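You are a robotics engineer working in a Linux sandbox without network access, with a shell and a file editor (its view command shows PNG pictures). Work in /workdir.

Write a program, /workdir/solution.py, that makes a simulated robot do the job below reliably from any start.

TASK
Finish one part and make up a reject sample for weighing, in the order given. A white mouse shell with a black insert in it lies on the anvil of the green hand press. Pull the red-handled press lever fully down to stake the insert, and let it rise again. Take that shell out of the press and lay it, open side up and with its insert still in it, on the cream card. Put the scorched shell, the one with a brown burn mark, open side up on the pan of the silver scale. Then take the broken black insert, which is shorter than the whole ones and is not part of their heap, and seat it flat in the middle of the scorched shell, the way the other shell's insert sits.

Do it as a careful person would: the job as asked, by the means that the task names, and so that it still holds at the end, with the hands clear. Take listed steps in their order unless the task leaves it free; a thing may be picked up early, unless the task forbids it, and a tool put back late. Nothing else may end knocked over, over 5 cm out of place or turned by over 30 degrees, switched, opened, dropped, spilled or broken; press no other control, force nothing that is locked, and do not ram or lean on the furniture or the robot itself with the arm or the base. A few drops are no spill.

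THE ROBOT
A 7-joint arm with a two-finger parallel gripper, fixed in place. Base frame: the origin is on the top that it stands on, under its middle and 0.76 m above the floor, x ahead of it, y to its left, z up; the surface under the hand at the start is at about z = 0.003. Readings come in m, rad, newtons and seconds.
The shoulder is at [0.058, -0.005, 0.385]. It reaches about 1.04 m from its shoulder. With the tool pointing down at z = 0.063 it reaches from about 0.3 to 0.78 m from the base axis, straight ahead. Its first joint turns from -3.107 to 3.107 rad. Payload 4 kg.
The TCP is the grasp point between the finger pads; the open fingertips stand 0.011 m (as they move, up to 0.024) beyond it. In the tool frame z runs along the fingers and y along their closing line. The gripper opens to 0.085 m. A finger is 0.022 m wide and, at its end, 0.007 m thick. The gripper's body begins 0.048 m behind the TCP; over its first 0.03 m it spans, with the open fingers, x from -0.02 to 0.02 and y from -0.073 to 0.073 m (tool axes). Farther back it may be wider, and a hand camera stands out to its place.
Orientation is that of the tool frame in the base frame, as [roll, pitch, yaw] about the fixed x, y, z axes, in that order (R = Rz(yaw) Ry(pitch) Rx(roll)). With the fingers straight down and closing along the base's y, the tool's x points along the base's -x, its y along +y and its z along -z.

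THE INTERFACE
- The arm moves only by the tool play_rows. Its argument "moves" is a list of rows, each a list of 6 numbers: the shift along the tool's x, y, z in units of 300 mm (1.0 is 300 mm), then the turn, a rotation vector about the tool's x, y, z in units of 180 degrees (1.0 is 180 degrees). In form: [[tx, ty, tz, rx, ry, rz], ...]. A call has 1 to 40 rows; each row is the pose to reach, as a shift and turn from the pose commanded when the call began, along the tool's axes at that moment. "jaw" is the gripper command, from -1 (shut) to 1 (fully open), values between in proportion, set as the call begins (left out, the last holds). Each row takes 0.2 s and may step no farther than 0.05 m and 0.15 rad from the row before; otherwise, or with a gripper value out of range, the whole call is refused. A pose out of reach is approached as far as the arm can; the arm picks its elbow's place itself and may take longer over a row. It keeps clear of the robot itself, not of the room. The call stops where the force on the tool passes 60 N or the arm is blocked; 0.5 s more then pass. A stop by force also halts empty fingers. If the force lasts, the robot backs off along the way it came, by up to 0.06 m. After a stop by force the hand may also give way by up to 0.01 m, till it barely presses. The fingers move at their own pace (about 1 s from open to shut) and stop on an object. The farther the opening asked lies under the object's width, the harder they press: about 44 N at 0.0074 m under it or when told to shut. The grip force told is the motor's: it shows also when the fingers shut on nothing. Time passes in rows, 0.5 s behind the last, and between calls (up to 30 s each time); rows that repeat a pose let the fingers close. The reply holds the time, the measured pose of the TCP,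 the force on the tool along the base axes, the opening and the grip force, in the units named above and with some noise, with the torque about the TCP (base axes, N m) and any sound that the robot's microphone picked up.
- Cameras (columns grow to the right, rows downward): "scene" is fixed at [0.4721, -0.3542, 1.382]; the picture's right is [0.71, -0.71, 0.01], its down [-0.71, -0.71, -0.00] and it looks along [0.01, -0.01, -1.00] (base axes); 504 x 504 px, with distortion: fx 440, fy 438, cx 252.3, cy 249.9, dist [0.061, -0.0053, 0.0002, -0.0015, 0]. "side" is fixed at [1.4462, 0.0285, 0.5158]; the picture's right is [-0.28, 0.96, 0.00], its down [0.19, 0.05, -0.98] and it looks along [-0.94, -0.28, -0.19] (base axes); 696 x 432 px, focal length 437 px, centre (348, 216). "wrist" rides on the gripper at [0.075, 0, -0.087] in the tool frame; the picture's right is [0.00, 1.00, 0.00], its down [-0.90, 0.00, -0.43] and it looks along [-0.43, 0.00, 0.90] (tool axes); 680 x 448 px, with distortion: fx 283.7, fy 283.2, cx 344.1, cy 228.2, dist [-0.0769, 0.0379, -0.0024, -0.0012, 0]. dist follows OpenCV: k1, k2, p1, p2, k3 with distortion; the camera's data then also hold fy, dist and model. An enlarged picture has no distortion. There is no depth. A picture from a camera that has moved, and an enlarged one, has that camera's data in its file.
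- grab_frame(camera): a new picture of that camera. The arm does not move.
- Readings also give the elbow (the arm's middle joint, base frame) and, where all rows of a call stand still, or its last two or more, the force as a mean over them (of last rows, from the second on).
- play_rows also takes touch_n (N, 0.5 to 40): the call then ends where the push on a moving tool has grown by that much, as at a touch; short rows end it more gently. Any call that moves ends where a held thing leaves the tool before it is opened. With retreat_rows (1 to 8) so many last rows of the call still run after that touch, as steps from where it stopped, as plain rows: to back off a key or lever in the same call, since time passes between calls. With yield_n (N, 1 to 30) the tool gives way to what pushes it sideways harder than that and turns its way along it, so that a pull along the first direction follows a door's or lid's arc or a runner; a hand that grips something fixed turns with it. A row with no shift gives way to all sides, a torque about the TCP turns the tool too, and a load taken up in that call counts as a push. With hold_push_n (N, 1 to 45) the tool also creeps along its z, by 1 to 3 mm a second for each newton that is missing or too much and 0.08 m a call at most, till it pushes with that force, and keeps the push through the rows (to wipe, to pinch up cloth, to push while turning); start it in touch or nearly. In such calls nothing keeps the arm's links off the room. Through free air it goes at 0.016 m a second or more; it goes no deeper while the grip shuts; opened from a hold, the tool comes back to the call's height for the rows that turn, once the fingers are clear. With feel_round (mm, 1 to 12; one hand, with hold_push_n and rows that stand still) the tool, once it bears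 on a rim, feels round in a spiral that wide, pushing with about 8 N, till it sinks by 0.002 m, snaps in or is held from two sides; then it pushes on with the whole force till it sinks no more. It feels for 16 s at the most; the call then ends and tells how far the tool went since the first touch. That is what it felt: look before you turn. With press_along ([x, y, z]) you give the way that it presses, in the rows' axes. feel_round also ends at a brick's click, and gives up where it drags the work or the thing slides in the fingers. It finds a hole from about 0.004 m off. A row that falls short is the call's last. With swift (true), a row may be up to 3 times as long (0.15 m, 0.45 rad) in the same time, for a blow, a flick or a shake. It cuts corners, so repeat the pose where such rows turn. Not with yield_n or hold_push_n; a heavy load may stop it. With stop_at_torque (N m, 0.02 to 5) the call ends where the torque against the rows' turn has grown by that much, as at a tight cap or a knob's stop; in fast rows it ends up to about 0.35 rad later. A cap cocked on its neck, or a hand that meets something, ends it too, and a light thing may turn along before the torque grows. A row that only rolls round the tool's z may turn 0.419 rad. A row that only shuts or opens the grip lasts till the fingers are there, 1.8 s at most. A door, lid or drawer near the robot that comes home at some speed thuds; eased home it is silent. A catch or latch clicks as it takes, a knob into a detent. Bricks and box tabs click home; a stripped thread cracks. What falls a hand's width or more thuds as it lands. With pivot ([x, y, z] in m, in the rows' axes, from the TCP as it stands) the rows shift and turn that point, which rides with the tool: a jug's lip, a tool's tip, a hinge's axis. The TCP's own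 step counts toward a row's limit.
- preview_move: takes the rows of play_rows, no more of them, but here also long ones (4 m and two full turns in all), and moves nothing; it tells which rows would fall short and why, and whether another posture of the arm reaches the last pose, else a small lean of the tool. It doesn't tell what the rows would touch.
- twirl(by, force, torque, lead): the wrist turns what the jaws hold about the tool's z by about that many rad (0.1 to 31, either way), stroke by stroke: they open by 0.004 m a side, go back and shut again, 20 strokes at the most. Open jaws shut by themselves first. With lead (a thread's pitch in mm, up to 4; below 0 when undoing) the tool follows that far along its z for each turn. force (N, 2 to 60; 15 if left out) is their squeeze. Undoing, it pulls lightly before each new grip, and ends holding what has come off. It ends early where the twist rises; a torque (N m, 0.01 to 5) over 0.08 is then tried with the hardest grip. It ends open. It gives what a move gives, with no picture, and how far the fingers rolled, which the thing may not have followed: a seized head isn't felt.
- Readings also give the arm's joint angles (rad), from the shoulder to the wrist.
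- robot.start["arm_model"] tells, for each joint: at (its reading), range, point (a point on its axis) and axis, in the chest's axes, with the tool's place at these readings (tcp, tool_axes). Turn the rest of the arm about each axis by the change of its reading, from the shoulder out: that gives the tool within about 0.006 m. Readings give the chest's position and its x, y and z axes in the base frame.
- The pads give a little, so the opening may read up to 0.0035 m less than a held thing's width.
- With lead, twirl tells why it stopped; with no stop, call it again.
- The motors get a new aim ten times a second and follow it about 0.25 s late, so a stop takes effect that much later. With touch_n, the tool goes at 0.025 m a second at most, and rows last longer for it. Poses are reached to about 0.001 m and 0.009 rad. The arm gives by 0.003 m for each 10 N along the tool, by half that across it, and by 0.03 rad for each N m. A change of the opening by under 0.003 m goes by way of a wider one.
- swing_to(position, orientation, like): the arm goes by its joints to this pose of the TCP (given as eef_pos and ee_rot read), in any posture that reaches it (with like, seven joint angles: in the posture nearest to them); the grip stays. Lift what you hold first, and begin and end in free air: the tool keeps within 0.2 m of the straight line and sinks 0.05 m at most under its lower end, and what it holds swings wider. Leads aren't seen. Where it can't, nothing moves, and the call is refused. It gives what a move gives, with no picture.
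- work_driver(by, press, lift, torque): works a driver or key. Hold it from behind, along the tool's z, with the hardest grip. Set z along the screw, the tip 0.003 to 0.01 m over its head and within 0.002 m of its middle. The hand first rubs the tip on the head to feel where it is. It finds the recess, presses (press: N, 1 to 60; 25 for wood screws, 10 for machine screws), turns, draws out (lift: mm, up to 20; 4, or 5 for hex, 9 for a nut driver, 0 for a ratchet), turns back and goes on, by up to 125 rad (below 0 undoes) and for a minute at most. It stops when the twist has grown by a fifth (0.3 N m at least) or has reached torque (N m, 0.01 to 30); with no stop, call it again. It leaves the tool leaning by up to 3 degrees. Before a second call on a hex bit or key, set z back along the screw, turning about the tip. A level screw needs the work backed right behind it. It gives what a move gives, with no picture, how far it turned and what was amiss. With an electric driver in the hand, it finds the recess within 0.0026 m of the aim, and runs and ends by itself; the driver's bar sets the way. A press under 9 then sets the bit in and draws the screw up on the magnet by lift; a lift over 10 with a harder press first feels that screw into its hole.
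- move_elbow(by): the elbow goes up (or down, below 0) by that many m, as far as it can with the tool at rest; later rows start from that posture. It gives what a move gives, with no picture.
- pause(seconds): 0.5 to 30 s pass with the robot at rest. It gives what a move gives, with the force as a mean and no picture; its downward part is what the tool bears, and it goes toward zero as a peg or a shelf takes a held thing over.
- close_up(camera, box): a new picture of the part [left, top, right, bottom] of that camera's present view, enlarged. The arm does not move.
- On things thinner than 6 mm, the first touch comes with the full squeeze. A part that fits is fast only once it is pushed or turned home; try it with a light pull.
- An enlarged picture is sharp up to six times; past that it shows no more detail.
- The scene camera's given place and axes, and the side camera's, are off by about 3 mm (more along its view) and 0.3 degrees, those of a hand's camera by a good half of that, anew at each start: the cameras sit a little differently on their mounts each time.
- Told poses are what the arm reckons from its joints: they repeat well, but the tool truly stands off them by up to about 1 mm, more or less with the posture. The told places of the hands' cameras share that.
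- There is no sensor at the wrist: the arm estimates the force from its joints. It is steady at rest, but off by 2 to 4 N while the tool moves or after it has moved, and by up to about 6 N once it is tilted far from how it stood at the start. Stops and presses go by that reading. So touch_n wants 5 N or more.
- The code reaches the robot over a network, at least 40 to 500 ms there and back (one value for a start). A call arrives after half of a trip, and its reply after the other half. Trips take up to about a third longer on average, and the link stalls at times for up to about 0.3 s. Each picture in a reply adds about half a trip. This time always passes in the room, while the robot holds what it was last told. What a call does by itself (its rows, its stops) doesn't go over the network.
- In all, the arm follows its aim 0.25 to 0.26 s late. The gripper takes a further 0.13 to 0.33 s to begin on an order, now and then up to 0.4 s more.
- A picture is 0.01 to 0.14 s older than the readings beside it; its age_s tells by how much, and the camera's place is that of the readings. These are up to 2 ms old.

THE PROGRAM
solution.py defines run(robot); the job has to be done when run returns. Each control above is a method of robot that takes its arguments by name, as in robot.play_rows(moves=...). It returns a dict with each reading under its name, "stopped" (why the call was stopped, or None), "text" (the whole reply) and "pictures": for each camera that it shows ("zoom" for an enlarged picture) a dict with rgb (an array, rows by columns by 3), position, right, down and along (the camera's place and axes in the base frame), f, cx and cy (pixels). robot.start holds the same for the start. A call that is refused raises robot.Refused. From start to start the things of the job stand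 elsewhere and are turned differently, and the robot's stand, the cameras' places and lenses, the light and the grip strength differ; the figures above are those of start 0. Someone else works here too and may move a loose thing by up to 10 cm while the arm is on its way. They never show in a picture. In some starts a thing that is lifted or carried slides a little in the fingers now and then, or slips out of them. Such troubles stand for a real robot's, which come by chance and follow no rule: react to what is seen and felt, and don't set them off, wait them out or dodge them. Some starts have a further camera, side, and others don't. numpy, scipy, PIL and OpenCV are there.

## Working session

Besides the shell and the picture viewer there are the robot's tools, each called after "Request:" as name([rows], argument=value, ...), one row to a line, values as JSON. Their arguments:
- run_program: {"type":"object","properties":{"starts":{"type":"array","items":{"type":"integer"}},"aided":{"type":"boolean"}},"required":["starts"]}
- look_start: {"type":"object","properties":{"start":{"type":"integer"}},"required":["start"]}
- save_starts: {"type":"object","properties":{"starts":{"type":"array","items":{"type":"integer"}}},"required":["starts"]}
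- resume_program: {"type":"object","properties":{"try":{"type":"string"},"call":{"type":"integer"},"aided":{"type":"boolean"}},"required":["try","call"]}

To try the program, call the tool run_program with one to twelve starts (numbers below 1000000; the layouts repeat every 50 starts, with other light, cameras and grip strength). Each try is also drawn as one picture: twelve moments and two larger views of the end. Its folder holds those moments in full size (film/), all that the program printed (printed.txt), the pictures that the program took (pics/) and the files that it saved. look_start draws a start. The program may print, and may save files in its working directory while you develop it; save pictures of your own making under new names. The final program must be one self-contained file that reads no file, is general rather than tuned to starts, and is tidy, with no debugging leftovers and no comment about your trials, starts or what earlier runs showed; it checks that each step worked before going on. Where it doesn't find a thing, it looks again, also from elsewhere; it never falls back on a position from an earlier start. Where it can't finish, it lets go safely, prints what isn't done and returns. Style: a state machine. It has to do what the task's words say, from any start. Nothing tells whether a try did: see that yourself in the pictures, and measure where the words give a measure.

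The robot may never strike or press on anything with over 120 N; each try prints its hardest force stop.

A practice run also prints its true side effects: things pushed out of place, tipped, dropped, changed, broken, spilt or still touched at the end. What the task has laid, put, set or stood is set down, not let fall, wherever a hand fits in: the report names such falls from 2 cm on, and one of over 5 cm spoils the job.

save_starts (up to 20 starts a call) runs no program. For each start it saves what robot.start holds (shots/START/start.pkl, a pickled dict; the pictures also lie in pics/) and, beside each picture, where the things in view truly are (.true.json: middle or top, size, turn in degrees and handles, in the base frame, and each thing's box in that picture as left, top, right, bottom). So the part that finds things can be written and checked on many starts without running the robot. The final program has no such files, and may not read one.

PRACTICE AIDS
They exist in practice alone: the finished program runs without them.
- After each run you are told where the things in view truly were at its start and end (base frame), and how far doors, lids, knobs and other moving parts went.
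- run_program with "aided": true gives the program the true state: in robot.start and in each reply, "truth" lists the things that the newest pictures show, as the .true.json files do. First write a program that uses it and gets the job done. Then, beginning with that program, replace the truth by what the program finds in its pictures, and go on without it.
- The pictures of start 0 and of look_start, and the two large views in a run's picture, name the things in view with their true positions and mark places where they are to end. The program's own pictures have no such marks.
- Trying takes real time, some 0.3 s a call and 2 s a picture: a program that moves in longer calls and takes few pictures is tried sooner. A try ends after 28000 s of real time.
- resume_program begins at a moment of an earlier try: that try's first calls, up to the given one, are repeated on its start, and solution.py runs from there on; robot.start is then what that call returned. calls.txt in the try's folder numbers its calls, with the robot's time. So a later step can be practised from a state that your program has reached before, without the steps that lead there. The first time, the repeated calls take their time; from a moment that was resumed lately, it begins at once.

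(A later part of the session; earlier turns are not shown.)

```bash
cd /workdir; cat src/c_job.py | sed -n 1,520p
```

```text
class Eyes:
    """Takes pictures; those of the hand's camera are placed by the arm's own readings."""

    def __init__(self, robot, arm):
        self.robot, self.arm = robot, arm
        self.cameras = {name: View(picture) for name, picture in robot.start['pictures'].items()}
        self.mount = arm.pose.inverse() @ self.cameras['wrist'].eye

    def place(self, camera, view):
        if camera == 'wrist':
            view.eye = self.arm.pose @ self.mount
        return view

    def look(self, camera='wrist'):
        self.arm.settle()
        return self.place(camera, View(self.robot.grab_frame(camera=camera)['pictures'][camera]))

    def close_up(self, point, size, camera='wrist'):
        """An enlarged picture of a patch of that size round the point."""
        self.arm.settle()
        whole = self.place(camera, self.cameras[camera])
        half = np.minimum(max(10, size / 2 / whole.grain(point)), whole.size / 2)
        middle = np.clip(whole.pixels(point), half, whole.size - half)
        corners = [int(corner) for corner in (*(middle - half), *(middle + half))]
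        return self.place(camera, View(self.robot.close_up(camera=camera, box=corners)['pictures']['zoom']))

    def calibrate(self):
        """Corrects the hand camera's place by where it sees the open fingers."""
        view, told = self.look(), self.arm.pose @ STRIPS_AT
        seen, share = fit([view], STRIPS, spot(view, STRIPS, told, 0.006, [0])[0][1], 0.002, SHIFTING)
        if share > 0.8 and np.linalg.norm(seen.p - told.p) < 0.009:
            self.mount = self.mount.shifted((told.p - seen.p) @ self.arm.pose.R)


# ---------------------------------------------------------------- the hand's poses

PRESS_BALLS = np.vstack([balls([-0.08, 0.10, 0.03], [-0.08, 0.10, 0.38], 0.04, 9),
                         balls([-0.078, 0.06, 0.23], [-0.078, -0.025, 0.23], 0.04, 4),
                         balls([-0.078, 0.06, 0.29], [-0.078, -0.025, 0.29], 0.04, 4), [[-0.078, -0.03, 0.355, 0.045]],
                         balls([-0.077, -0.035, 0.02], [-0.077, -0.035, 0.11], 0.06, 3),
                         balls(PIVOT - [0.04, 0, 0], PIVOT, 0.025, 2), balls(PIVOT, [0, -0.062, 0.495], 0.016, 9)])


def on_lever(press, angle, lean=0.4):
    """The tool round the handle when the lever is pulled by that angle; it leans from the pivot's line to spare reach."""
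    out, along = np.array([0, -np.sin(LEVER_LEAN + angle), np.cos(LEVER_LEAN + angle)]), np.array([1.0, 0, 0])
    tool = press @ Pose(PIVOT + out * LEVER_LENGTH, np.column_stack([out, np.cross(along, out), along]))
    return Pose(tool.p, turn(lean * np.cross(tool.R[:, 2], unit(tool.p - SHOULDER))) @ tool.R)


def viewpoint(point, heading, dip, distance):
    """The tool's pose at which its camera looks at the point."""
    tool = Pose.pointing(point, heading, dip + np.arctan2(CAMERA_LOOKS[0], CAMERA_LOOKS[2]))
    return tool.shifted(-tool.R @ (CAMERA_LOOKS * distance + CAMERA_AT))


def upright_over(point, yaw):
    """The upright tool's pose at which its camera stands straight over the point."""
    tool = Pose.pointing(point + UP * 0.16, yaw, np.pi / 2)
    return tool.shifted(-tool.R @ CAMERA_AT)


def slanting(point, heading, pitch):
    """The straddling tool's pose at which the lowest ends of its fingertips stand on both sides of the point."""
    tool = Pose.pointing(point, heading, pitch)
    return tool.shifted(-tool.R @ [-HALF_FINGER * np.sign(tool.R[2, 0].round(3)), 0, tip_reach(STRADDLE)])


def finger_points(opening):
    """Points on both fingers, in the tool's frame; a finger thickens from its tip on."""
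    return np.array([(x, side * (opening / 2 + share * (0.007 + 0.3 * back)), tip_reach(opening) - back)
                     for x in np.linspace(-HALF_FINGER, HALF_FINGER, 9) for side in (1, -1) for share in (0, 0.5, 1)
                     for back in (0, 0.004, 0.012, 0.024)])


def span(tool, opening, outline, margin=0.0):
    """Where the part of the outline between the pads, widened by the margin, begins and ends along the closing line."""
    across, along, deep = tool.inverse()(outline).T
    along = along[(np.abs(across) < HALF_FINGER + margin) & (deep < tip_reach(opening) + margin)]
    return np.array([along.min(), along.max()]) if len(along) else np.zeros(2)


def looseness(tool, opening, outline):
    """How much narrower a grip gets where the thing turns, slides or lies lower: that is how it would squirt out."""
    frame = Pose.flat(tool.p, bearing(tool.R[:, 1]))
    widths = np.array([np.ptp(span(frame @ wobble @ frame.inverse() @ tool, opening, outline)) for wobble in WOBBLES])
    return np.clip(np.ptp(span(tool, opening, outline)) - widths - 0.0003, 0, 0.003).sum()


def pinch(rim, heading, slope, lean=0, roll=1):
    """The tool's pose, in the shell's frame, with its fingers on both sides of the wall under that point of the rim."""
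    tool = Pose.pointing(np.array(rim) / 1000, deg(heading), deg(slope), roll * np.pi / 2).backed(-0.013)
    return Pose(tool.p, tool.R @ turn([0, deg(lean) * roll, 0])).backed(tip_reach(0))


PRESS_PINCH = pinch((-50.5, -22.2, 24.5), 53, 65, lean=20)
WALLS = [((-49.5, -23.2, 24.5), 53, 65), ((52.5, -23.2, 24), 132, 60), ((-8, -37.5, 25), 84, 70)]
PINCHES = [pinch(np.multiply(rim, (1, side, 1)), heading * side, slope, roll=roll)
           for rim, heading, slope in WALLS for side in (1, -1) for roll in (1, -1)]
END_PINCHES = [hold for hold in PINCHES if abs(hold.p[0]) > 0.04]
LIP = np.array([0.063, 0.0, 0.023])

INSERT_WIDTH, STRADDLE, SQUEEZED = 0.0277, 0.040, 0.0205
TILTS = [(0, 0, 0), (20, 0, 0), (-20, 0, 0), (0, 20, 0), (0, -20, 0)]
FOOTPRINT = disc(0, 0, 0.028)
WOBBLES = [Pose.flat(np.array(shift) / 1000, swivel) for k in (1, -1, 2, -2)
           for shift, swivel in (((0, 0, 0), 0.12 * k), ((0, 1.5 * k, 0), 0), ((0, 3.5 * k, 0), 0), ((0, 0, 1.2 + 0.4 * k), 0))]
PROBES = 0.0009 * np.array([(0, 0, 0), (1, 0, 0), (-1, 0, 0), (0, 1, 0), (0, -1, 0), (1, 1, 0), (-1, -1, 0), (1, -1, 0),
                            (-1, 1, 0), (2, 0, 0), (-2, 0, 0)])

Sighting = collections.namedtuple('Sighting', 'likeness pose shape')
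Kind = collections.namedtuple('Kind', 'name forms least decoys')
Load = collections.namedtuple('Load', 'kind hold')
Grip = collections.namedtuple('Grip', 'cost tool opening width')
MAT_TOP = 0.003
GROUNDS = {GREEN: 0.0, DARK: MAT_TOP, PALE: PAN_TOP}
THE_SCALE = Kind('scale', [(SCALE, PAN_TOP)], 0.72, {})
THE_CARD = Kind('card', [(CARD, CARD_TOP)], 0.78, {})
THE_PART = Kind('finished part', [(WHOLE[PALE], CARD_TOP + FLOOR)], 0.55, {})
THE_SHELL = Kind('scorched shell', [(SCORCHED[ground], height) for ground, height in GROUNDS.items()], 0.66, {})
THE_INSERT = Kind('broken insert', [(shapes[ground], height) for shapes in (BROKEN, OVERTURNED) for ground, height in GROUNDS.items()],
                  0.48, WHOLE)

by_likeness = operator.attrgetter('likeness')


def measured(views, shape, pose, freedom=SLIDING):
    """The shape fitted to the views; its likeness is the share of its edges that show."""
    pose, share = fit(views, shape, pose, 1.2 * shape.cell, freedom)
    return Sighting(share, pose, shape)


def tilted_shell(views, rough):
    """The pose of a shell that may lie aslant, and that the first view shows like one at the rough pose."""
    rim = rough(UP * RIM_TOP)
    guesses = [Pose(views[0].point_at(views[0].pixels(rim), rim[2] + rise), rough.R @ turn(deg(tilt))).backed(RIM_TOP)
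               for rise in (-0.02, -0.008, 0.008) for tilt in TILTS]
    return max((measured(views, SHELL, guess, FREE) for guess in guesses), key=by_likeness).pose


def on_the_pins(insert, shell):
    """Whether the holes in the insert's spine are round the shell's pins, and down on its floor."""
    holes = PINS * [1, 1, 0]
    miss = insert(holes) - shell.raised(FLOOR)(holes)
    return np.linalg.norm(miss[:, :2], axis=1).max() < 0.0028 and miss[:, 2].mean() < 0.0025


def insert_in(shell, above, aslant):
    """The broken insert as it lies in the shell, either side up and tilted any way; None if it doesn't show."""
    seat = shell.raised(FLOOR)
    guesses = [(BROKEN[PALE], seat)] + [(shapes[PALE], spot(above, shapes[PALE], seat, 0.03, turns)[0][1])
                                        for shapes in (BROKEN, OVERTURNED) for turns in np.split(ALL_ROUND, 4)]
    share, pose, shape = max((measured([above], *guess) for guess in guesses), key=by_likeness)
    if share < 0.55:
        return None
    return max((measured([above, aslant], shape, pose.raised(height), FREE) for height in (0, 0.003, 0.006)), key=by_likeness)


# ---------------------------------------------------------------- the job

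STEPS = ('staking the insert', 'laying the part on the card', 'putting the scorched shell on the scale',
         'seating the broken insert', 'the last check')
MOST_TRIES = 16


class Job:
    """A state machine: each state does one step, checks it, and returns the next state."""

    def __init__(self, robot):
        self.arm = Arm(robot)
        self.eyes = Eyes(robot, self.arm)
        self.press = self.scale = self.card = self.part = self.shell = self.insert = self.outline = None
        self.staked = False
        self.load = None
        self.places = {}
        self.grips = []
        self.views = collections.deque(maxlen=6)
        self.tries = collections.Counter()
        self.steps_done = 0

    def run(self):
        checks = {self.survey: [self.stake],
                  self.check_part: [self.lay_part],
                  self.check_shell: [self.weigh_shell, self.tip_out, self.fetch_insert],
                  self.check_insert: [self.find_insert, self.seat_insert, self.drag_insert, self.lay_aside, self.turn_over]}
        after_trouble = {state: check for check, states in checks.items() for state in states}
        state = self.survey
        while state and self.tries[state] < MOST_TRIES:
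            self.tries[state] += 1
            try:
                state = state()
            except Trouble as trouble:
                print(f'{state.__name__}: {trouble}')
                self.stand_clear()
                state = after_trouble.get(state, state)
        self.stand_clear()
        print('Not done: ' + ', '.join(STEPS[self.steps_done:]) if state else 'Done.')

    def take_on(self, kind, pose):
        """Notes that the hand holds the thing at that pose."""
        self.load = Load(kind, pose.inverse() @ self.arm.pose)

    def let_go(self, opening):
        if self.load:
            self.places[self.load.kind.name] = (self.arm.pose @ self.load.hold.inverse()).p * [1, 1, 0]
        self.load = None
        self.arm.grip(opening)

    def times_tried(self, tool):
        """How often the hand has gripped at about that pose."""
        return sum(apart(tool.p, old.p) < 0.005 and np.linalg.norm(turn_between(tool.R, old.R)) < 0.2 for old in self.grips)

    def stand_clear(self):
        """Sets down what the hand holds, and draws back."""
        arm = self.arm
        try:
            if self.load and arm.now['grip_force'] > 5 and arm.opening > 0.001:
                arm.touch(arm.aim.raised(-0.16), step=0.005)
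        except Trouble as trouble:
            print(trouble)
        self.let_go(arm.opening + 0.008)
        arm.move(arm.aim.backed(0.06), step=0.015)
        arm.move(arm.aim.backed(0.03), opening=FULL_OPENING)

    # ------------------------------------------------------------ looking for things

    def vantages(self):
        """Names cameras to search with, moving the arm out of the way and to new lookouts in between."""
        yield 'scene'
        middle = bearing(self.scale.p) if self.scale else 0.0
        for heading in middle + np.array([1.3, 0.5, -0.4, -1.2]):
            with contextlib.suppress(OutOfReach):
                self.arm.prepare([(0, [Pose.pointing(level(heading) * 0.38 + UP * 0.56, heading, deg(80))])])
                yield from ('scene', 'wrist')

    def over_scale(self, point, margin=0.0):
        return self.scale is not None and SCALE.gap(self.scale, np.array([*point[:2], PAN_TOP])) < margin

    def sightings(self, view, kind, near, reach):
        """Where the view shows a thing of that kind within reach of a point, the likeliest first."""
        found = []
        for shape, height in kind.forms:
            for likeness, pose in spot(view, shape, Pose.flat([*near[:2], height], 0), reach, count=3):
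                supported = kind is THE_SCALE or self.over_scale(pose.p) == (height == PAN_TOP)
                if likeness < kind.least or not supported:
                    continue
                if not kind.decoys or likeness > spot(view, kind.decoys[shape.look.ground], pose, 0.012)[0][0]:
                    found.append(Sighting(likeness, pose, shape))
        return sorted(found, key=lambda sighting: -sighting.likeness)

    def likely_places(self, kind):
        """Where to look for a thing: where it last was, then wherever it shows from afar."""
        if kind.name in self.places:
            yield self.places[kind.name]
        near = self.places.get(kind.name, self.scale([0, 0.2, 0]) if self.scale else self.press.p * 0.7)
        tiles = sorted((near + step for step in lattice(0.28 if kind is THE_PART else 0.84, 0.28).reshape(-1, 3)),
                       key=lambda tile: apart(tile, near))
        for camera in self.vantages():
            view = self.eyes.look(camera)
            if view.grain(near) < 1.3 * kind.forms[0][0].cell:
                found = self.sightings(view, kind, near, 0.6)
            else:
                found = []
                for tile in tiles:
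                    if view.shows(tile) and 0.15 < apart(tile, (0, 0)) < 1.0 and not (found and found[0].likeness > 0.65):
                        found += self.sightings(self.eyes.close_up(tile, 0.38, camera), kind, tile, 0.15)
                        found.sort(key=lambda sighting: -sighting.likeness)
            yield from (sighting.pose.p for sighting in found[:2])

    def look_down(self, point, distance, dips=(90, 65)):
        self.arm.prepare([(abs(swerve) + 0.2 * (dips[0] - dip), [viewpoint(point, bearing(point) + swerve, deg(dip), distance)])
                          for swerve in (0, 0.5, -0.5, 1, -1) for dip in dips])
        self.views.append(self.eyes.look())
        return self.views[-1]

    def measure(self, kind, place):
        """Looks down on the place and measures the thing there, or near there; None if it isn't there."""
        radius = kind.forms[0][0].radius
        distance = 0.17 + radius
        for _ in range(2):
            view = self.look_down(place, distance)
            if kind is THE_INSERT:
                view = self.eyes.close_up(place, 0.28)
            found = next((sighting for sighting in self.sightings(view, kind, place, 0.13) if kind is not THE_INSERT
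                          or measured([view], sighting.shape, sighting.pose).likeness > 0.52), None)
            if not found:
                return None
            place, off = found.pose.p, apart(found.pose.p, place)
            if off < 0.04:
                view = self.eyes.close_up(place, 2.6 * radius)
                fitted = [(likeness, measured([view], shape, pose)) for likeness, pose, shape in self.sightings(view, kind, place, 0.012)]
                if fitted:
                    self.places[kind.name] = place
                    return max(fitted, key=lambda pair: pair[0] + pair[1].likeness)[1]
        return None

    def still_there(self, kind, shell):
        """Whether a look from where the hand is shows the shell of that kind at that pose."""
        self.views.append(self.eyes.look())
        shape, pose = (BURN_MARK, shell) if kind is THE_SHELL else (WHOLE[PALE], shell.raised(FLOOR))
        return spot(self.views[-1], shape, pose, 0.009, deg(np.arange(-30, 31, 10)))[0][0] > 0.5

    def locate(self, kind):
        for place in self.likely_places(kind):
            with contextlib.suppress(OutOfReach):
                sighting = self.measure(kind, place)
                if sighting:
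                    return sighting
        raise Trouble(f'the {kind.name} is not to be found')

    # ------------------------------------------------------------ the press

    def survey(self):
        for camera in self.vantages():
            press = find_press(self.eyes.look(camera))
            if press:
                self.set_press(press)
                return self.stake
        raise Trouble('the press is not to be found')

    def set_press(self, press):
        self.press = press
        self.arm.linkage.obstacles = np.column_stack([press(PRESS_BALLS[:, :3]), PRESS_BALLS[:, 3]])

    def handle_offset(self):
        """How far the raised handle stands from where it is thought to be."""
        view, tool = self.eyes.look(), on_lever(self.press, 0, lean=0)
        likeness, handle = spot(view, HANDLE, tool @ Pose([0, 0, 0], turn([np.pi, 0, 0])), 0.04, [0])[0]
        if likeness < 0.6:
            raise Trouble('the handle is not up')
        return view.point_at(view.pixels(fit([view], HANDLE, handle, HANDLE.cell)[0].p), tool.p[2]) - tool.p

    def stake(self):
        arm = self.arm

        def arc(first, last, step):
            return [on_lever(self.press, deg(angle)) for angle in np.linspace(first, last, 2 + int(abs(last - first) / step))]

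        arm.prepare([(0, [on_lever(self.press, 0).backed(0.13)] + arc(0, 110, 10))], with_hand=False)
        self.eyes.calibrate()
        self.set_press(self.press.shifted(self.handle_offset()))
        if not self.staked:
            arm.go(on_lever(self.press, 0).backed(0.06))
            arm.go(on_lever(self.press, 0), touch_n=10)
            arm.grip(0.036)
            stop = arm.move(*arc(0, 96, 4))
            if not stop:
                stop = arm.move(*arc(98, 120, 2), touch_n=25)
                arm.move(arm.aim, rest=10, hold_push_n=35, press_along=[0, 1, 0])
            _, back, up = self.press.inverse()(arm.pose.p) - PIVOT
            angle = np.degrees(np.arctan2(-back, up) - LEVER_LEAN)
            self.staked = bool(stop) and angle > 101
            arm.move(*arc(angle, 0, 4))
            arm.grip(FULL_OPENING)
            arm.go(on_lever(self.press, 0).backed(0.13))
            if not self.staked:
                raise Trouble('the lever did not come fully down')
            self.handle_offset()
        self.steps_done = 1
        return self.check_part

    # ------------------------------------------------------------ the two shells

    def leaning(self, rough):
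        """The pose of a shell that has just been seen and may lie aslant, by a second look from the side."""
        self.arm.prepare([(-abs(swerve), [viewpoint(rough.p, bearing(rough.p) + swerve, deg(55), 0.28)])
                          for swerve in (0.5, -0.5, 0.2, -0.2)])
        return tilted_shell([self.views[-1], self.eyes.close_up(rough.p, 0.22)], rough)

    def part_on_anvil(self):
        """The part's pose by its insert, anywhere from under the ram to the anvil's front; None if the anvil is bare."""
        seat = (self.press @ ON_ANVIL).raised(FLOOR)
        self.arm.prepare([(abs(swerve), [viewpoint(seat.p, seat.yaw + swerve, deg(50), 0.28)]) for swerve in (0, 0.15, -0.15)])
        for out in (0, 0.05):
            near = seat @ Pose.flat([-out, 0, 0], 0)
            view = self.eyes.close_up(near.p, 0.14)
            likeness, pose = spot(view, WHOLE[PALE], near, 0.03, ALL_ROUND[np.cos(ALL_ROUND) > 0.7])[0]
            if likeness > 0.45:
                share, pose, _ = measured([view], WHOLE[PALE], pose)
                if share > 0.8 and apart(pose.p, seat.p) < 0.03:
                    return pose.raised(-FLOOR)
                self.views.append(self.eyes.close_up(pose.p, 0.22))
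                return self.leaning(pose.raised(-FLOOR))
        return None

    def card_shows(self, view):
        """Whether the card's corners show where they were; the part may cover the rest."""
        corners = CARD_FACE / 1000
        inside, outside = (view.read(self.card(corners + np.sign(corners) * by), view.blurred(0.002, self.card.p))[:, LIGHTNESS]
                           for by in (-0.007, 0.012))
        return np.sum(inside - np.median(outside) > 0.5) >= 3

    def check_part(self):
        if self.scale is None:
            self.scale = self.locate(THE_SCALE).pose
        if self.card is None or not self.card_shows(self.look_down(self.card.p, 0.24)):
            self.card = self.locate(THE_CARD).pose
        anvil = self.press @ ON_ANVIL
        last = self.places.get(THE_PART.name, anvil.p)
        found = self.measure(THE_PART, last) if apart(last, anvil.p) > 0.15 else None
        if not found:
            self.part = self.part_on_anvil()
            if self.part:
                return self.lay_part
            self.places[THE_PART.name] = anvil([-0.15, 0, 0]) * [1, 1, 0]
            found = self.locate(THE_PART)
        self.part = found.pose.raised(-FLOOR)
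        if np.any(np.abs(self.card.inverse()(self.part.p)[:2]) > (0.018, 0.012)):
            self.part = self.leaning(self.part)
            return self.lay_part
        self.steps_done = 2
        return self.check_shell

    def carry_shell(self, kind, shell, choices, with_hand=True):
        """Pinches a shell's wall and sets it down; each choice is the poses from the pinch to the place."""
        arm = self.arm
        _, near, at, *way, place, clear = arm.prepare(
            [(cost, [poses[0].backed(0.13), poses[0].backed(0.04), *poses, poses[-1].backed(0.06)]) for cost, poses in choices], with_hand)
        arm.go(near, opening=0.018)
        self.grips.append(at)
        if not self.still_there(kind, shell):
            raise Trouble(f'the {kind.name} has moved')
        if arm.touch(at, step=0.01, force=8) and np.linalg.norm(arm.pose.p - at.p) > 0.005:
            raise Trouble('the fingers met something')
        arm.grip(0)
        if not 0.0012 < arm.opening < 0.006:
            raise Trouble('the fingers did not get the wall')
        self.take_on(kind, shell)
        arm.go(*way, step=0.02)
        arm.touch(place.raised(-0.008))
        self.let_go(0.012)
        arm.go(clear, step=0.015)
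        arm.go(clear.raised(0.04), opening=FULL_OPENING)

    def moves_across(self, shell, places, height):
        """The ways to take a shell that lies in the open to one of the (cost, pose) places."""
        choices = []
        for (cost, place), hold in itertools.product(places, PINCHES):
            at, to = shell @ hold, place @ hold
            cost += 0.15 * sum(abs(wrap(bearing(tool.R[:, 2]) - bearing(tool.p))) for tool in (at, to))
            cost += 0.2 * abs(wrap(place.yaw - shell.yaw)) + 10 * max(0, 0.85 + at.R[2, 2]) + self.times_tried(at)
            tips = at(finger_points(0.018))
            cost += 5 * np.any((SCALE.gap(self.scale, tips) < 0.012) & (tips[:, 2] < PAN_TOP + 0.004))
            choices.append((cost, [at, at.raised(height - shell(POCKET.points)[:, 2].min()), to.raised(height - place.p[2]), to.raised(0.008), to]))
        return choices

    def lay_part(self):
        part, card = self.part, self.card
        yaw = part.yaw + wrap(2 * (card.yaw - part.yaw)) / 2
        places = [(5 * abs(swerve), Pose.flat(card.p, yaw + swerve)) for swerve in (0, 0.12, 0.25)]
        if part.p[2] < ON_ANVIL.p[2] / 2:
            self.carry_shell(THE_PART, part, self.moves_across(part, places, 0.016 if apart(part.p, card.p) < 0.04 else 0.045))
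        else:
            at, rest = part @ PRESS_PINCH, 0.14 + (self.press @ ON_ANVIL).inverse()(part.p)[0]
            out = [at, at.raised(0.003), at.shifted(UP * 0.003 - level(part.yaw) * rest)]
            self.carry_shell(THE_PART, part, [(cost, out + [place.raised(height) @ PRESS_PINCH for height in (0.05, 0.012, 0)])
                                              for cost, place in places], with_hand=False)
        return self.check_part

    def shell_on_edge(self):
        """The scorched shell's pose if it has come down at the scale's edge on its last way, or None."""
        way = np.linspace(self.shell.p, self.places[THE_SHELL.name], 100) * [1, 1, 0] + UP * PAN_TOP
        edge = way[np.abs(SCALE.gap(self.scale, way)).argmin()]
        view, axis = self.look_down(edge, 0.24), np.cross(UP, SCALE.outward(self.scale, edge))
        found = [Sighting(likeness, pose, GROUNDLESS) for tilt in (0, deg(33))
                 for likeness, pose in spot(view, GROUNDLESS, Pose(edge, turn(axis * tilt)), 0.075, count=3)
                 if likeness > 0.56 and burn_shows(view, pose)]
        return self.leaning(max(found, key=by_likeness).pose) if found else None

    def check_shell(self):
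        self.scale = self.locate(THE_SCALE).pose
        found = shell = None
        if self.shell:
            found = self.measure(THE_SHELL, self.places[THE_SHELL.name])
            if not found or abs(SCALE.gap(self.scale, found.pose.p)) < 0.045:
                shell = self.shell_on_edge()
        self.shell = shell or (found or self.locate(THE_SHELL)).pose
        if apart(self.shell.p, self.scale.p) > 0.015:
            return self.weigh_shell
        self.steps_done = 3
        return self.check_insert

    def weigh_shell(self):
        places = [(abs(swerve), self.scale @ Pose.flat([0, 0, 0], end + swerve)) for end in (0, np.pi)
                  for swerve in (0, 0.4, -0.4, 0.8, -0.8)]
        self.carry_shell(THE_SHELL, self.shell, self.moves_across(self.shell, places, PAN_TOP + 0.011))
        return self.check_shell

    # ------------------------------------------------------------ the broken insert

    def hold_on_insert(self):
        """The upright tool's pose in the insert's frame; of its two ways round, the one that suits the shell."""
        return Pose.pointing(UP * tip_reach(STRADDLE), np.pi * (np.cos(self.shell.yaw - bearing(self.shell.p)) < 0), np.pi / 2)

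    def in_pale_part(self, points):
        """Which of the points lie in the scorched shell, clear of its charred end."""
        return (SHELL.gap(self.shell, points) < -0.002) & (self.shell.inverse()(points)[..., 0] < 0.031)

    def check_insert(self):
        self.views.clear()
        heading = (self.shell @ self.hold_on_insert()).yaw
        _, over = self.arm.prepare([(0, [upright_over(self.shell.p + level(heading) * beyond, heading) for beyond in (0.06, 0)])])
        if not self.still_there(THE_SHELL, self.shell):
            return self.check_shell
        aslant = self.eyes.close_up(self.shell.p, 0.11)
        self.arm.go(over)
        above = self.eyes.close_up(self.shell.p, 0.13)
        inside = insert_in(self.shell, above, aslant)
        if inside:
            DBG('inside', inside.likeness, inside.shape is BROKEN[PALE], self.shell.raised(FLOOR).inverse() @ inside.pose)
            if inside.shape is BROKEN[PALE] and on_the_pins(inside.pose, self.shell):
                self.steps_done = 4
                return self.review
            self.outline = inside.pose(inside.shape.points)
            fair = [grip for grip in self.grips_on(self.outline) if grip.cost < 2.5]
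            return self.fetch_insert if fair and self.tries[self.fetch_insert] < 2 else self.tip_out
        if black_patch(above, self.shell.raised(0.008), self.in_pale_part, PALE) is not None:
            return self.tip_out
```

```bash
cd /workdir; sed -n 520,800p src/c_job.py
```

```text
            return self.tip_out
        pins = find_pins(self.eyes.close_up(self.shell(PINS.mean(axis=0)), 0.035), self.shell)
        if pins is None:
            print('the pins do not show')
            return self.check_shell
        self.shell = pins
        return self.find_insert

    def leaning_insert(self, place):
        """The insert's outline, if it leans against the scale's back near that place."""
        along, back, _ = self.scale.inverse()(place)
        if abs(along) > 0.1 or abs(back - SCALE_BACK) > 0.04:
            return None
        strip = self.scale @ Pose.flat([np.clip(along, -0.05, 0.05), SCALE_BACK + 0.017, -PAN_TOP / 2], 0)
        self.look_down(strip([0, -0.015, 0]), 0.2)
        patch = black_patch(self.eyes.close_up(strip.p, 0.12), strip,
                            lambda points: np.all(np.abs(strip.inverse()(points)[..., :2]) < (0.04, 0.015), axis=-1), GREEN)
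        return None if patch is None else patch * [1, 1, 0] + UP * 0.003

    def find_insert(self):
        last = self.places.get(THE_INSERT.name)
        self.insert = None if last is None else self.measure(THE_INSERT, last)
        if last is not None and not self.insert:
            self.outline = self.leaning_insert(last)
            if self.outline is not None:
                return self.drag_insert
        self.insert = _, insert, shape = self.insert or self.locate(THE_INSERT)
        self.outline, tool = insert(shape.points), insert @ self.hold_on_insert()
        if shape in OVERTURNED.values():
            if self.in_the_open(insert.p):
                return self.turn_over
        elif self.resting(tool, STRADDLE).p[2] < tool.p[2] + 0.001:
            return self.seat_insert
        return self.drag_insert if self.over_scale(insert.p, 0.035) and not self.over_scale(insert.p) else self.fetch_insert

    def ground_under(self, points):
        """How high the scale and the scorched shell stand at the points."""
        inner, gap = self.shell.inverse()(points), SHELL.gap(self.shell, points)
        on_pin = np.linalg.norm(inner[..., None, :2] - PINS[:, :2], axis=-1).min(axis=-1) < 0.003
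        heights = np.select([on_pin, POCKET.gap(self.shell, points) < -0.001, gap < 0.003],
                            [PINS[0, 2], FLOOR, np.clip(RIM_TOP + 1.5 * gap, LEDGE, RIM_TOP)], 0.0)
        return heights + PAN_TOP * (SCALE.gap(self.scale, points) < 0.002)

    def resting(self, tool, opening):
        """The tool raised or lowered till its fingers just rest on what is under them."""
        points = tool(finger_points(opening))
        return tool.raised((self.ground_under(points) - points[:, 2]).max())

    def bare(self, points):
        """Which of the points have shown as plain green table."""
        return np.any([(view.read(points, view.blurred(0.003, self.scale.p))[..., GREENNESS] > 0.22) & view.shows(points)
                       for view in self.views], axis=0)

    def in_the_open(self, point):
        return self.bare(point * [1, 1, 0] + disc(0, 0, 0.045)).all()

    def low_way(self, start, goal, winding=0):
        """Poses of the insert from where it lies to over the goal, always as low as what is under it allows."""
        gate = goal.p if self.over_scale(start.p) == self.over_scale(goal.p) else self.scale([0, 0.125, 0])
        swivel = wrap(goal.yaw - start.yaw) + winding
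        stops = [Pose.flat(start.p + (gate - start.p) * share, start.yaw + swivel * share) for share in (0.25, 0.5, 0.75, 1)]
        way = [start] + in_steps(start, stops + [goal], 0.008, 0.1)
        feet = np.array([pose.p * [1, 1, 0] + FOOTPRINT for pose in way])
        scale_gap, shell_gap = SCALE.gap(self.scale, feet), SHELL.gap(self.shell, feet)
        known = self.bare(feet) | (scale_gap < 0.03) | (np.linalg.norm(feet[..., :2] - start.p[:2], axis=2) < 0.04)
        under = np.select([shell_gap < 0.001, scale_gap < 0.001, known], [PAN_TOP + RIM_TOP, PAN_TOP, 0.0], 0.042)
        heights = ndimage.maximum_filter1d(under.max(axis=1), 3) + 0.007
        return [Pose([*pose.p[:2], height], pose.R) for pose, height in zip(way, heights)]

    def grip_insert(self, at, opening, lift):
        """Lowers the fingers on both sides of the insert, as far as its ground lets them, and grips it."""
        arm = self.arm
        arm.go(at.raised(0.045), opening=opening)
        arm.touch(at.raised(-0.008), step=0.005)
        depth = arm.pose.p[2] - at.p[2]
        DBG('depth', depth * 1000)
        if depth > 0.012:
            raise Trouble('the fingers met something')
        arm.go(Pose([*at.p[:2], arm.pose.p[2] + lift], at.R))
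        arm.grip(SQUEEZED)
        if arm.opening < SQUEEZED + 0.002:
            raise Trouble('the fingers did not get the insert')

    def take_insert(self):
        """Grips the insert across its spine; returns its way to the seat."""
        arm, hold, (_, insert, shape) = self.arm, self.hold_on_insert(), self.insert
        self.views.append(self.eyes.look('scene'))
        ways = [self.low_way(insert, self.shell, winding) for winding in (0, 2 * np.pi, -2 * np.pi)
                if abs(wrap(self.shell.yaw - insert.yaw) + winding) < 5.9]
        choices = [(0.01 * len(way), [upright_over(insert.p, (insert @ hold).yaw), insert @ hold] + [pose @ hold for pose in way[::3]])
                   for way in ways]
        chosen = arm.prepare(choices)
        share, insert, _ = measured([self.eyes.close_up(insert.p, 0.07)], shape, insert)
        if share < 0.6:
            raise Trouble('the insert has moved')
        self.grip_insert(insert @ hold, STRADDLE, 0.0015)
        DBG('vertical', arm.pose.inverse() @ insert)
        self.take_on(THE_INSERT, insert)
        return next(way for way, (_, poses) in zip(ways, choices) if poses is chosen)

    def seen_in_hand(self):
        """The insert's pose between the fingers, or None if it sits far from how it was gripped."""
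        expected = self.arm.pose @ self.load.hold.inverse()
        view = self.eyes.close_up(expected.p, 0.06)
        likeness, pose = spot(view, BROKEN[PALE], expected, 0.007, deg(np.arange(-12, 13, 4)))[0]
        seen = measured([view], BROKEN[PALE], pose).pose
        slide = np.linalg.norm(seen(PINS) - expected(PINS), axis=1).max()
        DBG('in hand', self.arm.pose.inverse() @ seen, likeness, slide * 1000)
        return seen if likeness > 0.45 and slide < 0.0012 + 0.0004 * self.tries[self.lay_aside] else None

    def seat_insert(self):
        arm, seat = self.arm, self.shell.raised(FLOOR)
        way = self.take_insert()
        if abs(arm.opening - INSERT_WIDTH) > 0.002:
            return self.lay_aside
        hold = Pose(UP * self.load.hold.p[2], self.hold_on_insert().R)
        near = 1 + next(k for k, pose in enumerate(way) if apart(pose.p, seat.p) < 0.075)
        arm.go(*[pose @ hold for pose in way[:near]])
        if near > 1 and not self.still_there(THE_SHELL, self.shell):
            return self.lay_aside
        arm.go(*[pose @ hold for pose in way[near - 1:]])
        if arm.touch(seat.raised(0.012) @ hold, step=0.005):
            return self.lay_aside
        seen = self.seen_in_hand()
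        if seen is None:
            return self.lay_aside
        self.take_on(THE_INSERT, seen)
        for probe in PROBES:
            target = seat @ Pose.flat(probe, 0) @ self.load.hold
            arm.come_down_on(target.raised(0.0072))
            arm.touch(target.raised(-0.002), step=0.0016)
            DBG('probe', probe * 1000, seat.inverse() @ arm.pose @ self.load.hold.inverse(), arm.pose.p[2])
            if arm.pose.p[2] - target.p[2] < 0.0036:
                self.let_go(arm.opening + 0.005)
                arm.go(arm.aim.raised(0.045), step=0.01)
                arm.grip(FULL_OPENING)
                return self.check_insert
        return self.lay_aside

    def grip_on(self, outline, tool):
        """The grip that the fingers get when they come down near that pose, or None."""
        opening = 0.0
        for _ in range(3):
            ends = span(tool, STRADDLE, outline, 0.001)
            if abs(ends.mean()) < 0.001 and abs(np.ptp(ends) + 0.005 - opening) < 0.002:
                tool = max((self.resting(tool, opening - less) for less in (0, 0.006)), key=lambda pose: pose.p[2])
                width = np.ptp(span(tool, opening, outline))
                cost = (150 * (looseness(tool, opening, outline) + np.ptp(ends) - width) + 0.6 * abs(tool.R[2, 0])
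                        + 200 * (np.ptp(outline @ tool.R[:, 1]) - width))
                return Grip(cost, tool, opening, width) if width > 0.0245 else None
            opening = np.ptp(ends) + 0.005
            if not 0.025 < opening < 0.06:
                return None
            tool = self.resting(tool.shifted(tool.R[:, 1] * ends.mean()), opening)
        return None

    def grips_on(self, outline):
        """Distinct grips on the outline, upright or slanting, the best first."""
        under = np.append(outline.mean(axis=0)[:2], outline[:, 2].min() - 0.003)
        grips = filter(None, (self.grip_on(outline, slanting(under + level(heading) * aside, heading, deg(pitch)))
                              for heading in ALL_ROUND[:24] for aside in np.linspace(-0.02, 0.02, 17) for pitch in (90, 60, 120)))
        distinct = []
        for grip in sorted(grips, key=operator.attrgetter('cost')):
            if all(np.linalg.norm(turn_between(grip.tool.R, other.tool.R)) > 0.3 for other in distinct):
                distinct.append(grip)
        return distinct

    def fetch_insert(self):
        """Takes the insert out of a tight place, by whatever grip fits there."""
        grips = self.grips_on(self.outline)
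        for grip in grips[:4]: DBG('grip', grip.cost, self.shell.inverse() @ grip.tool, grip.opening, grip.width)
        tools = [(grip.cost + self.times_tried(grip.tool) + 0.2 * (tool.R[2, 0] < -0.1), tool, grip) for grip in grips[:6]
                 for tool in (grip.tool, grip.tool @ Pose.flat([0, 0, 0], np.pi))]
        _, at, _ = self.arm.prepare([(5 * cost, [tool.raised(0.08), tool, tool.shifted(self.scale.R[:, 1] * 0.05 + UP * 0.03)])
                                     for cost, tool, _ in tools])
        grip = next(grip for _, tool, grip in tools if tool is at)
        DBG('grip chosen', grip.cost)
        self.grips.append(grip.tool)
        self.grip_insert(at, grip.opening, 0)
        middle = self.outline.mean(axis=0)
        self.take_on(THE_INSERT, Pose.flat([*middle[:2], at(finger_points(grip.opening))[:, 2].min()], 0))
        if middle[2] < PAN_TOP + LEDGE and POCKET.gap(self.shell, middle) > 0.008:
            # The shell's wall juts out: the insert has to come out from under it before it can rise.
            self.arm.go(self.arm.aim.shifted(SHELL.outward(self.shell, middle) * 0.02 + UP * 0.001), step=0.008)
        return self.lay_aside

    def drag_insert(self):
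        """Grips the insert close along the scale's side, and draws it away over the table."""
        arm, middle = self.arm, self.outline.mean(axis=0) * [1, 1, 0]
        outward, gaps = SCALE.outward(self.scale, middle), SCALE.gap(self.scale, self.outline)
        middle += outward * (max(0.0045, gaps.min()) + HALF_FINGER - SCALE.gap(self.scale, middle))
        tool = slanting(middle, bearing(outward), np.pi / 2)
        ends = span(tool, STRADDLE, self.outline, 0.003)
        tool, opening = tool.shifted(tool.R[:, 1] * ends.mean()), np.ptp(ends) + 0.012
        _, at, _ = arm.prepare([(0, [at.raised(0.08), at, at.shifted(outward * 0.06)])
                                for at in (tool, tool @ Pose.flat([0, 0, 0], np.pi))])
        self.grip_insert(at, opening, 0.0015)
        self.take_on(THE_INSERT, Pose.flat(middle, 0))
        arm.go(arm.aim.shifted(outward * 0.06 + UP * 0.001), step=0.01)
        self.let_go(arm.opening + 0.008)
        arm.go(arm.aim.raised(0.06), step=0.015)
        arm.grip(FULL_OPENING)
        return self.check_insert

    def open_place(self, along, back):
        """A free place on the table, near that point of the scale's frame."""
        steps = (0, 0), (0.08, 0), (-0.08, 0), (0, 0.075)
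        return max(self.scale([(along + x, back + y, -PAN_TOP) for x, y in steps]), key=self.in_the_open)

    def tip_out(self):
        """Tips the insert out of the shell, low over the open table, and puts the shell back."""
        self.look_down(self.scale([-0.06, 0.18, 0]), 0.3)
        shell, goal, choices = self.shell, self.open_place(-0.09, 0.19), []
        home = Pose.flat(self.scale.p, shell.yaw)
        for hold, swivel in itertools.product(END_PINCHES, deg(np.arange(-120, 121, 60))):
            end = -np.sign(hold.p[0])
            lip = Pose.flat(LIP * [end, 1, 1], 0)
            tipped = [Pose(goal + UP * height, turn(UP * (shell.yaw + swivel)) @ turn([0, end * deg(angle), 0])) @ lip.inverse()
                      for angle, height in ((0, 0.055), (35, 0.028), (70, 0.008), (105, 0.008), (105, 0.03), (0, 0.06))]
            way = [shell, shell.raised(0.011), *tipped, home.raised(0.011), home.raised(0.008), home]
            choices.append((0.2 * abs(swivel), [pose @ hold for pose in way]))
        self.places[THE_INSERT.name] = goal
        self.carry_shell(THE_SHELL, shell, choices)
        return self.check_shell

    def lay_aside(self):
        """Lays the held insert on the open table behind the scale."""
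        arm, hold = self.arm, self.load.hold
        start = arm.aim @ hold.inverse()
        goal = Pose.flat(self.open_place(0, 0.165), start.yaw)
        arm.go(*[pose @ hold for pose in self.low_way(start, goal)])
        arm.touch(goal.raised(-0.01) @ hold)
        self.let_go(arm.opening + 0.008)
        arm.go(arm.aim.raised(0.06), step=0.015)
        arm.grip(FULL_OPENING)
        return self.check_insert

    def turn_over(self):
        """Grips the overturned insert at a slant, stands it on its end leaning over, and lets it lie down."""
        arm, (_, insert, shape) = self.arm, self.insert
        self.views.append(self.eyes.look('scene'))
        choices = []
        for end, swerve in itertools.product((0, np.pi), ALL_ROUND[::4]):
            heading, last_heading = insert.yaw + end, insert.yaw + end + wrap(swerve)
            at = slanting(insert.p, heading, deg(128))
            down = Pose.pointing(insert.p + UP * 0.062, last_heading, deg(24))
            under_hand = Pose.flat(insert.p, last_heading)([(-x, y, 0) for x in (0.06, 0.1, 0.14, 0.18) for y in (-0.04, 0, 0.04)])
            choices.append((0.3 * abs(wrap(swerve)) + 3 * np.mean(~self.bare(under_hand)),
                            [at.raised(0.06), at, at.raised(0.02), Pose.pointing(down.p, last_heading, np.pi / 2), down]))
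        _, at, *way = arm.prepare(choices)
        if spot(self.eyes.look(), shape, insert, 0.004, [0])[0][0] < 0.4:
            raise Trouble('the insert has moved')
        self.grip_insert(at, STRADDLE, 0.0008)
        self.take_on(THE_INSERT, insert)
        arm.go(*way, step=0.02)
        arm.touch(way[-1].raised(-0.06), step=0.004)
        self.let_go(0.05)
        arm.go(arm.aim.raised(0.1), step=0.02)
        arm.grip(FULL_OPENING)
        return self.check_insert

    def review(self):
        """A last look at the card and the scale, from clear above them."""
        self.look_down((self.card.p + self.scale.p) / 2, 0.33)
        if self.card_shows(self.views[-1]) and self.still_there(THE_PART, self.part) and self.still_there(THE_SHELL, self.shell):
            return None
        return self.check_part


def run(robot):
    Job(robot).run()
```

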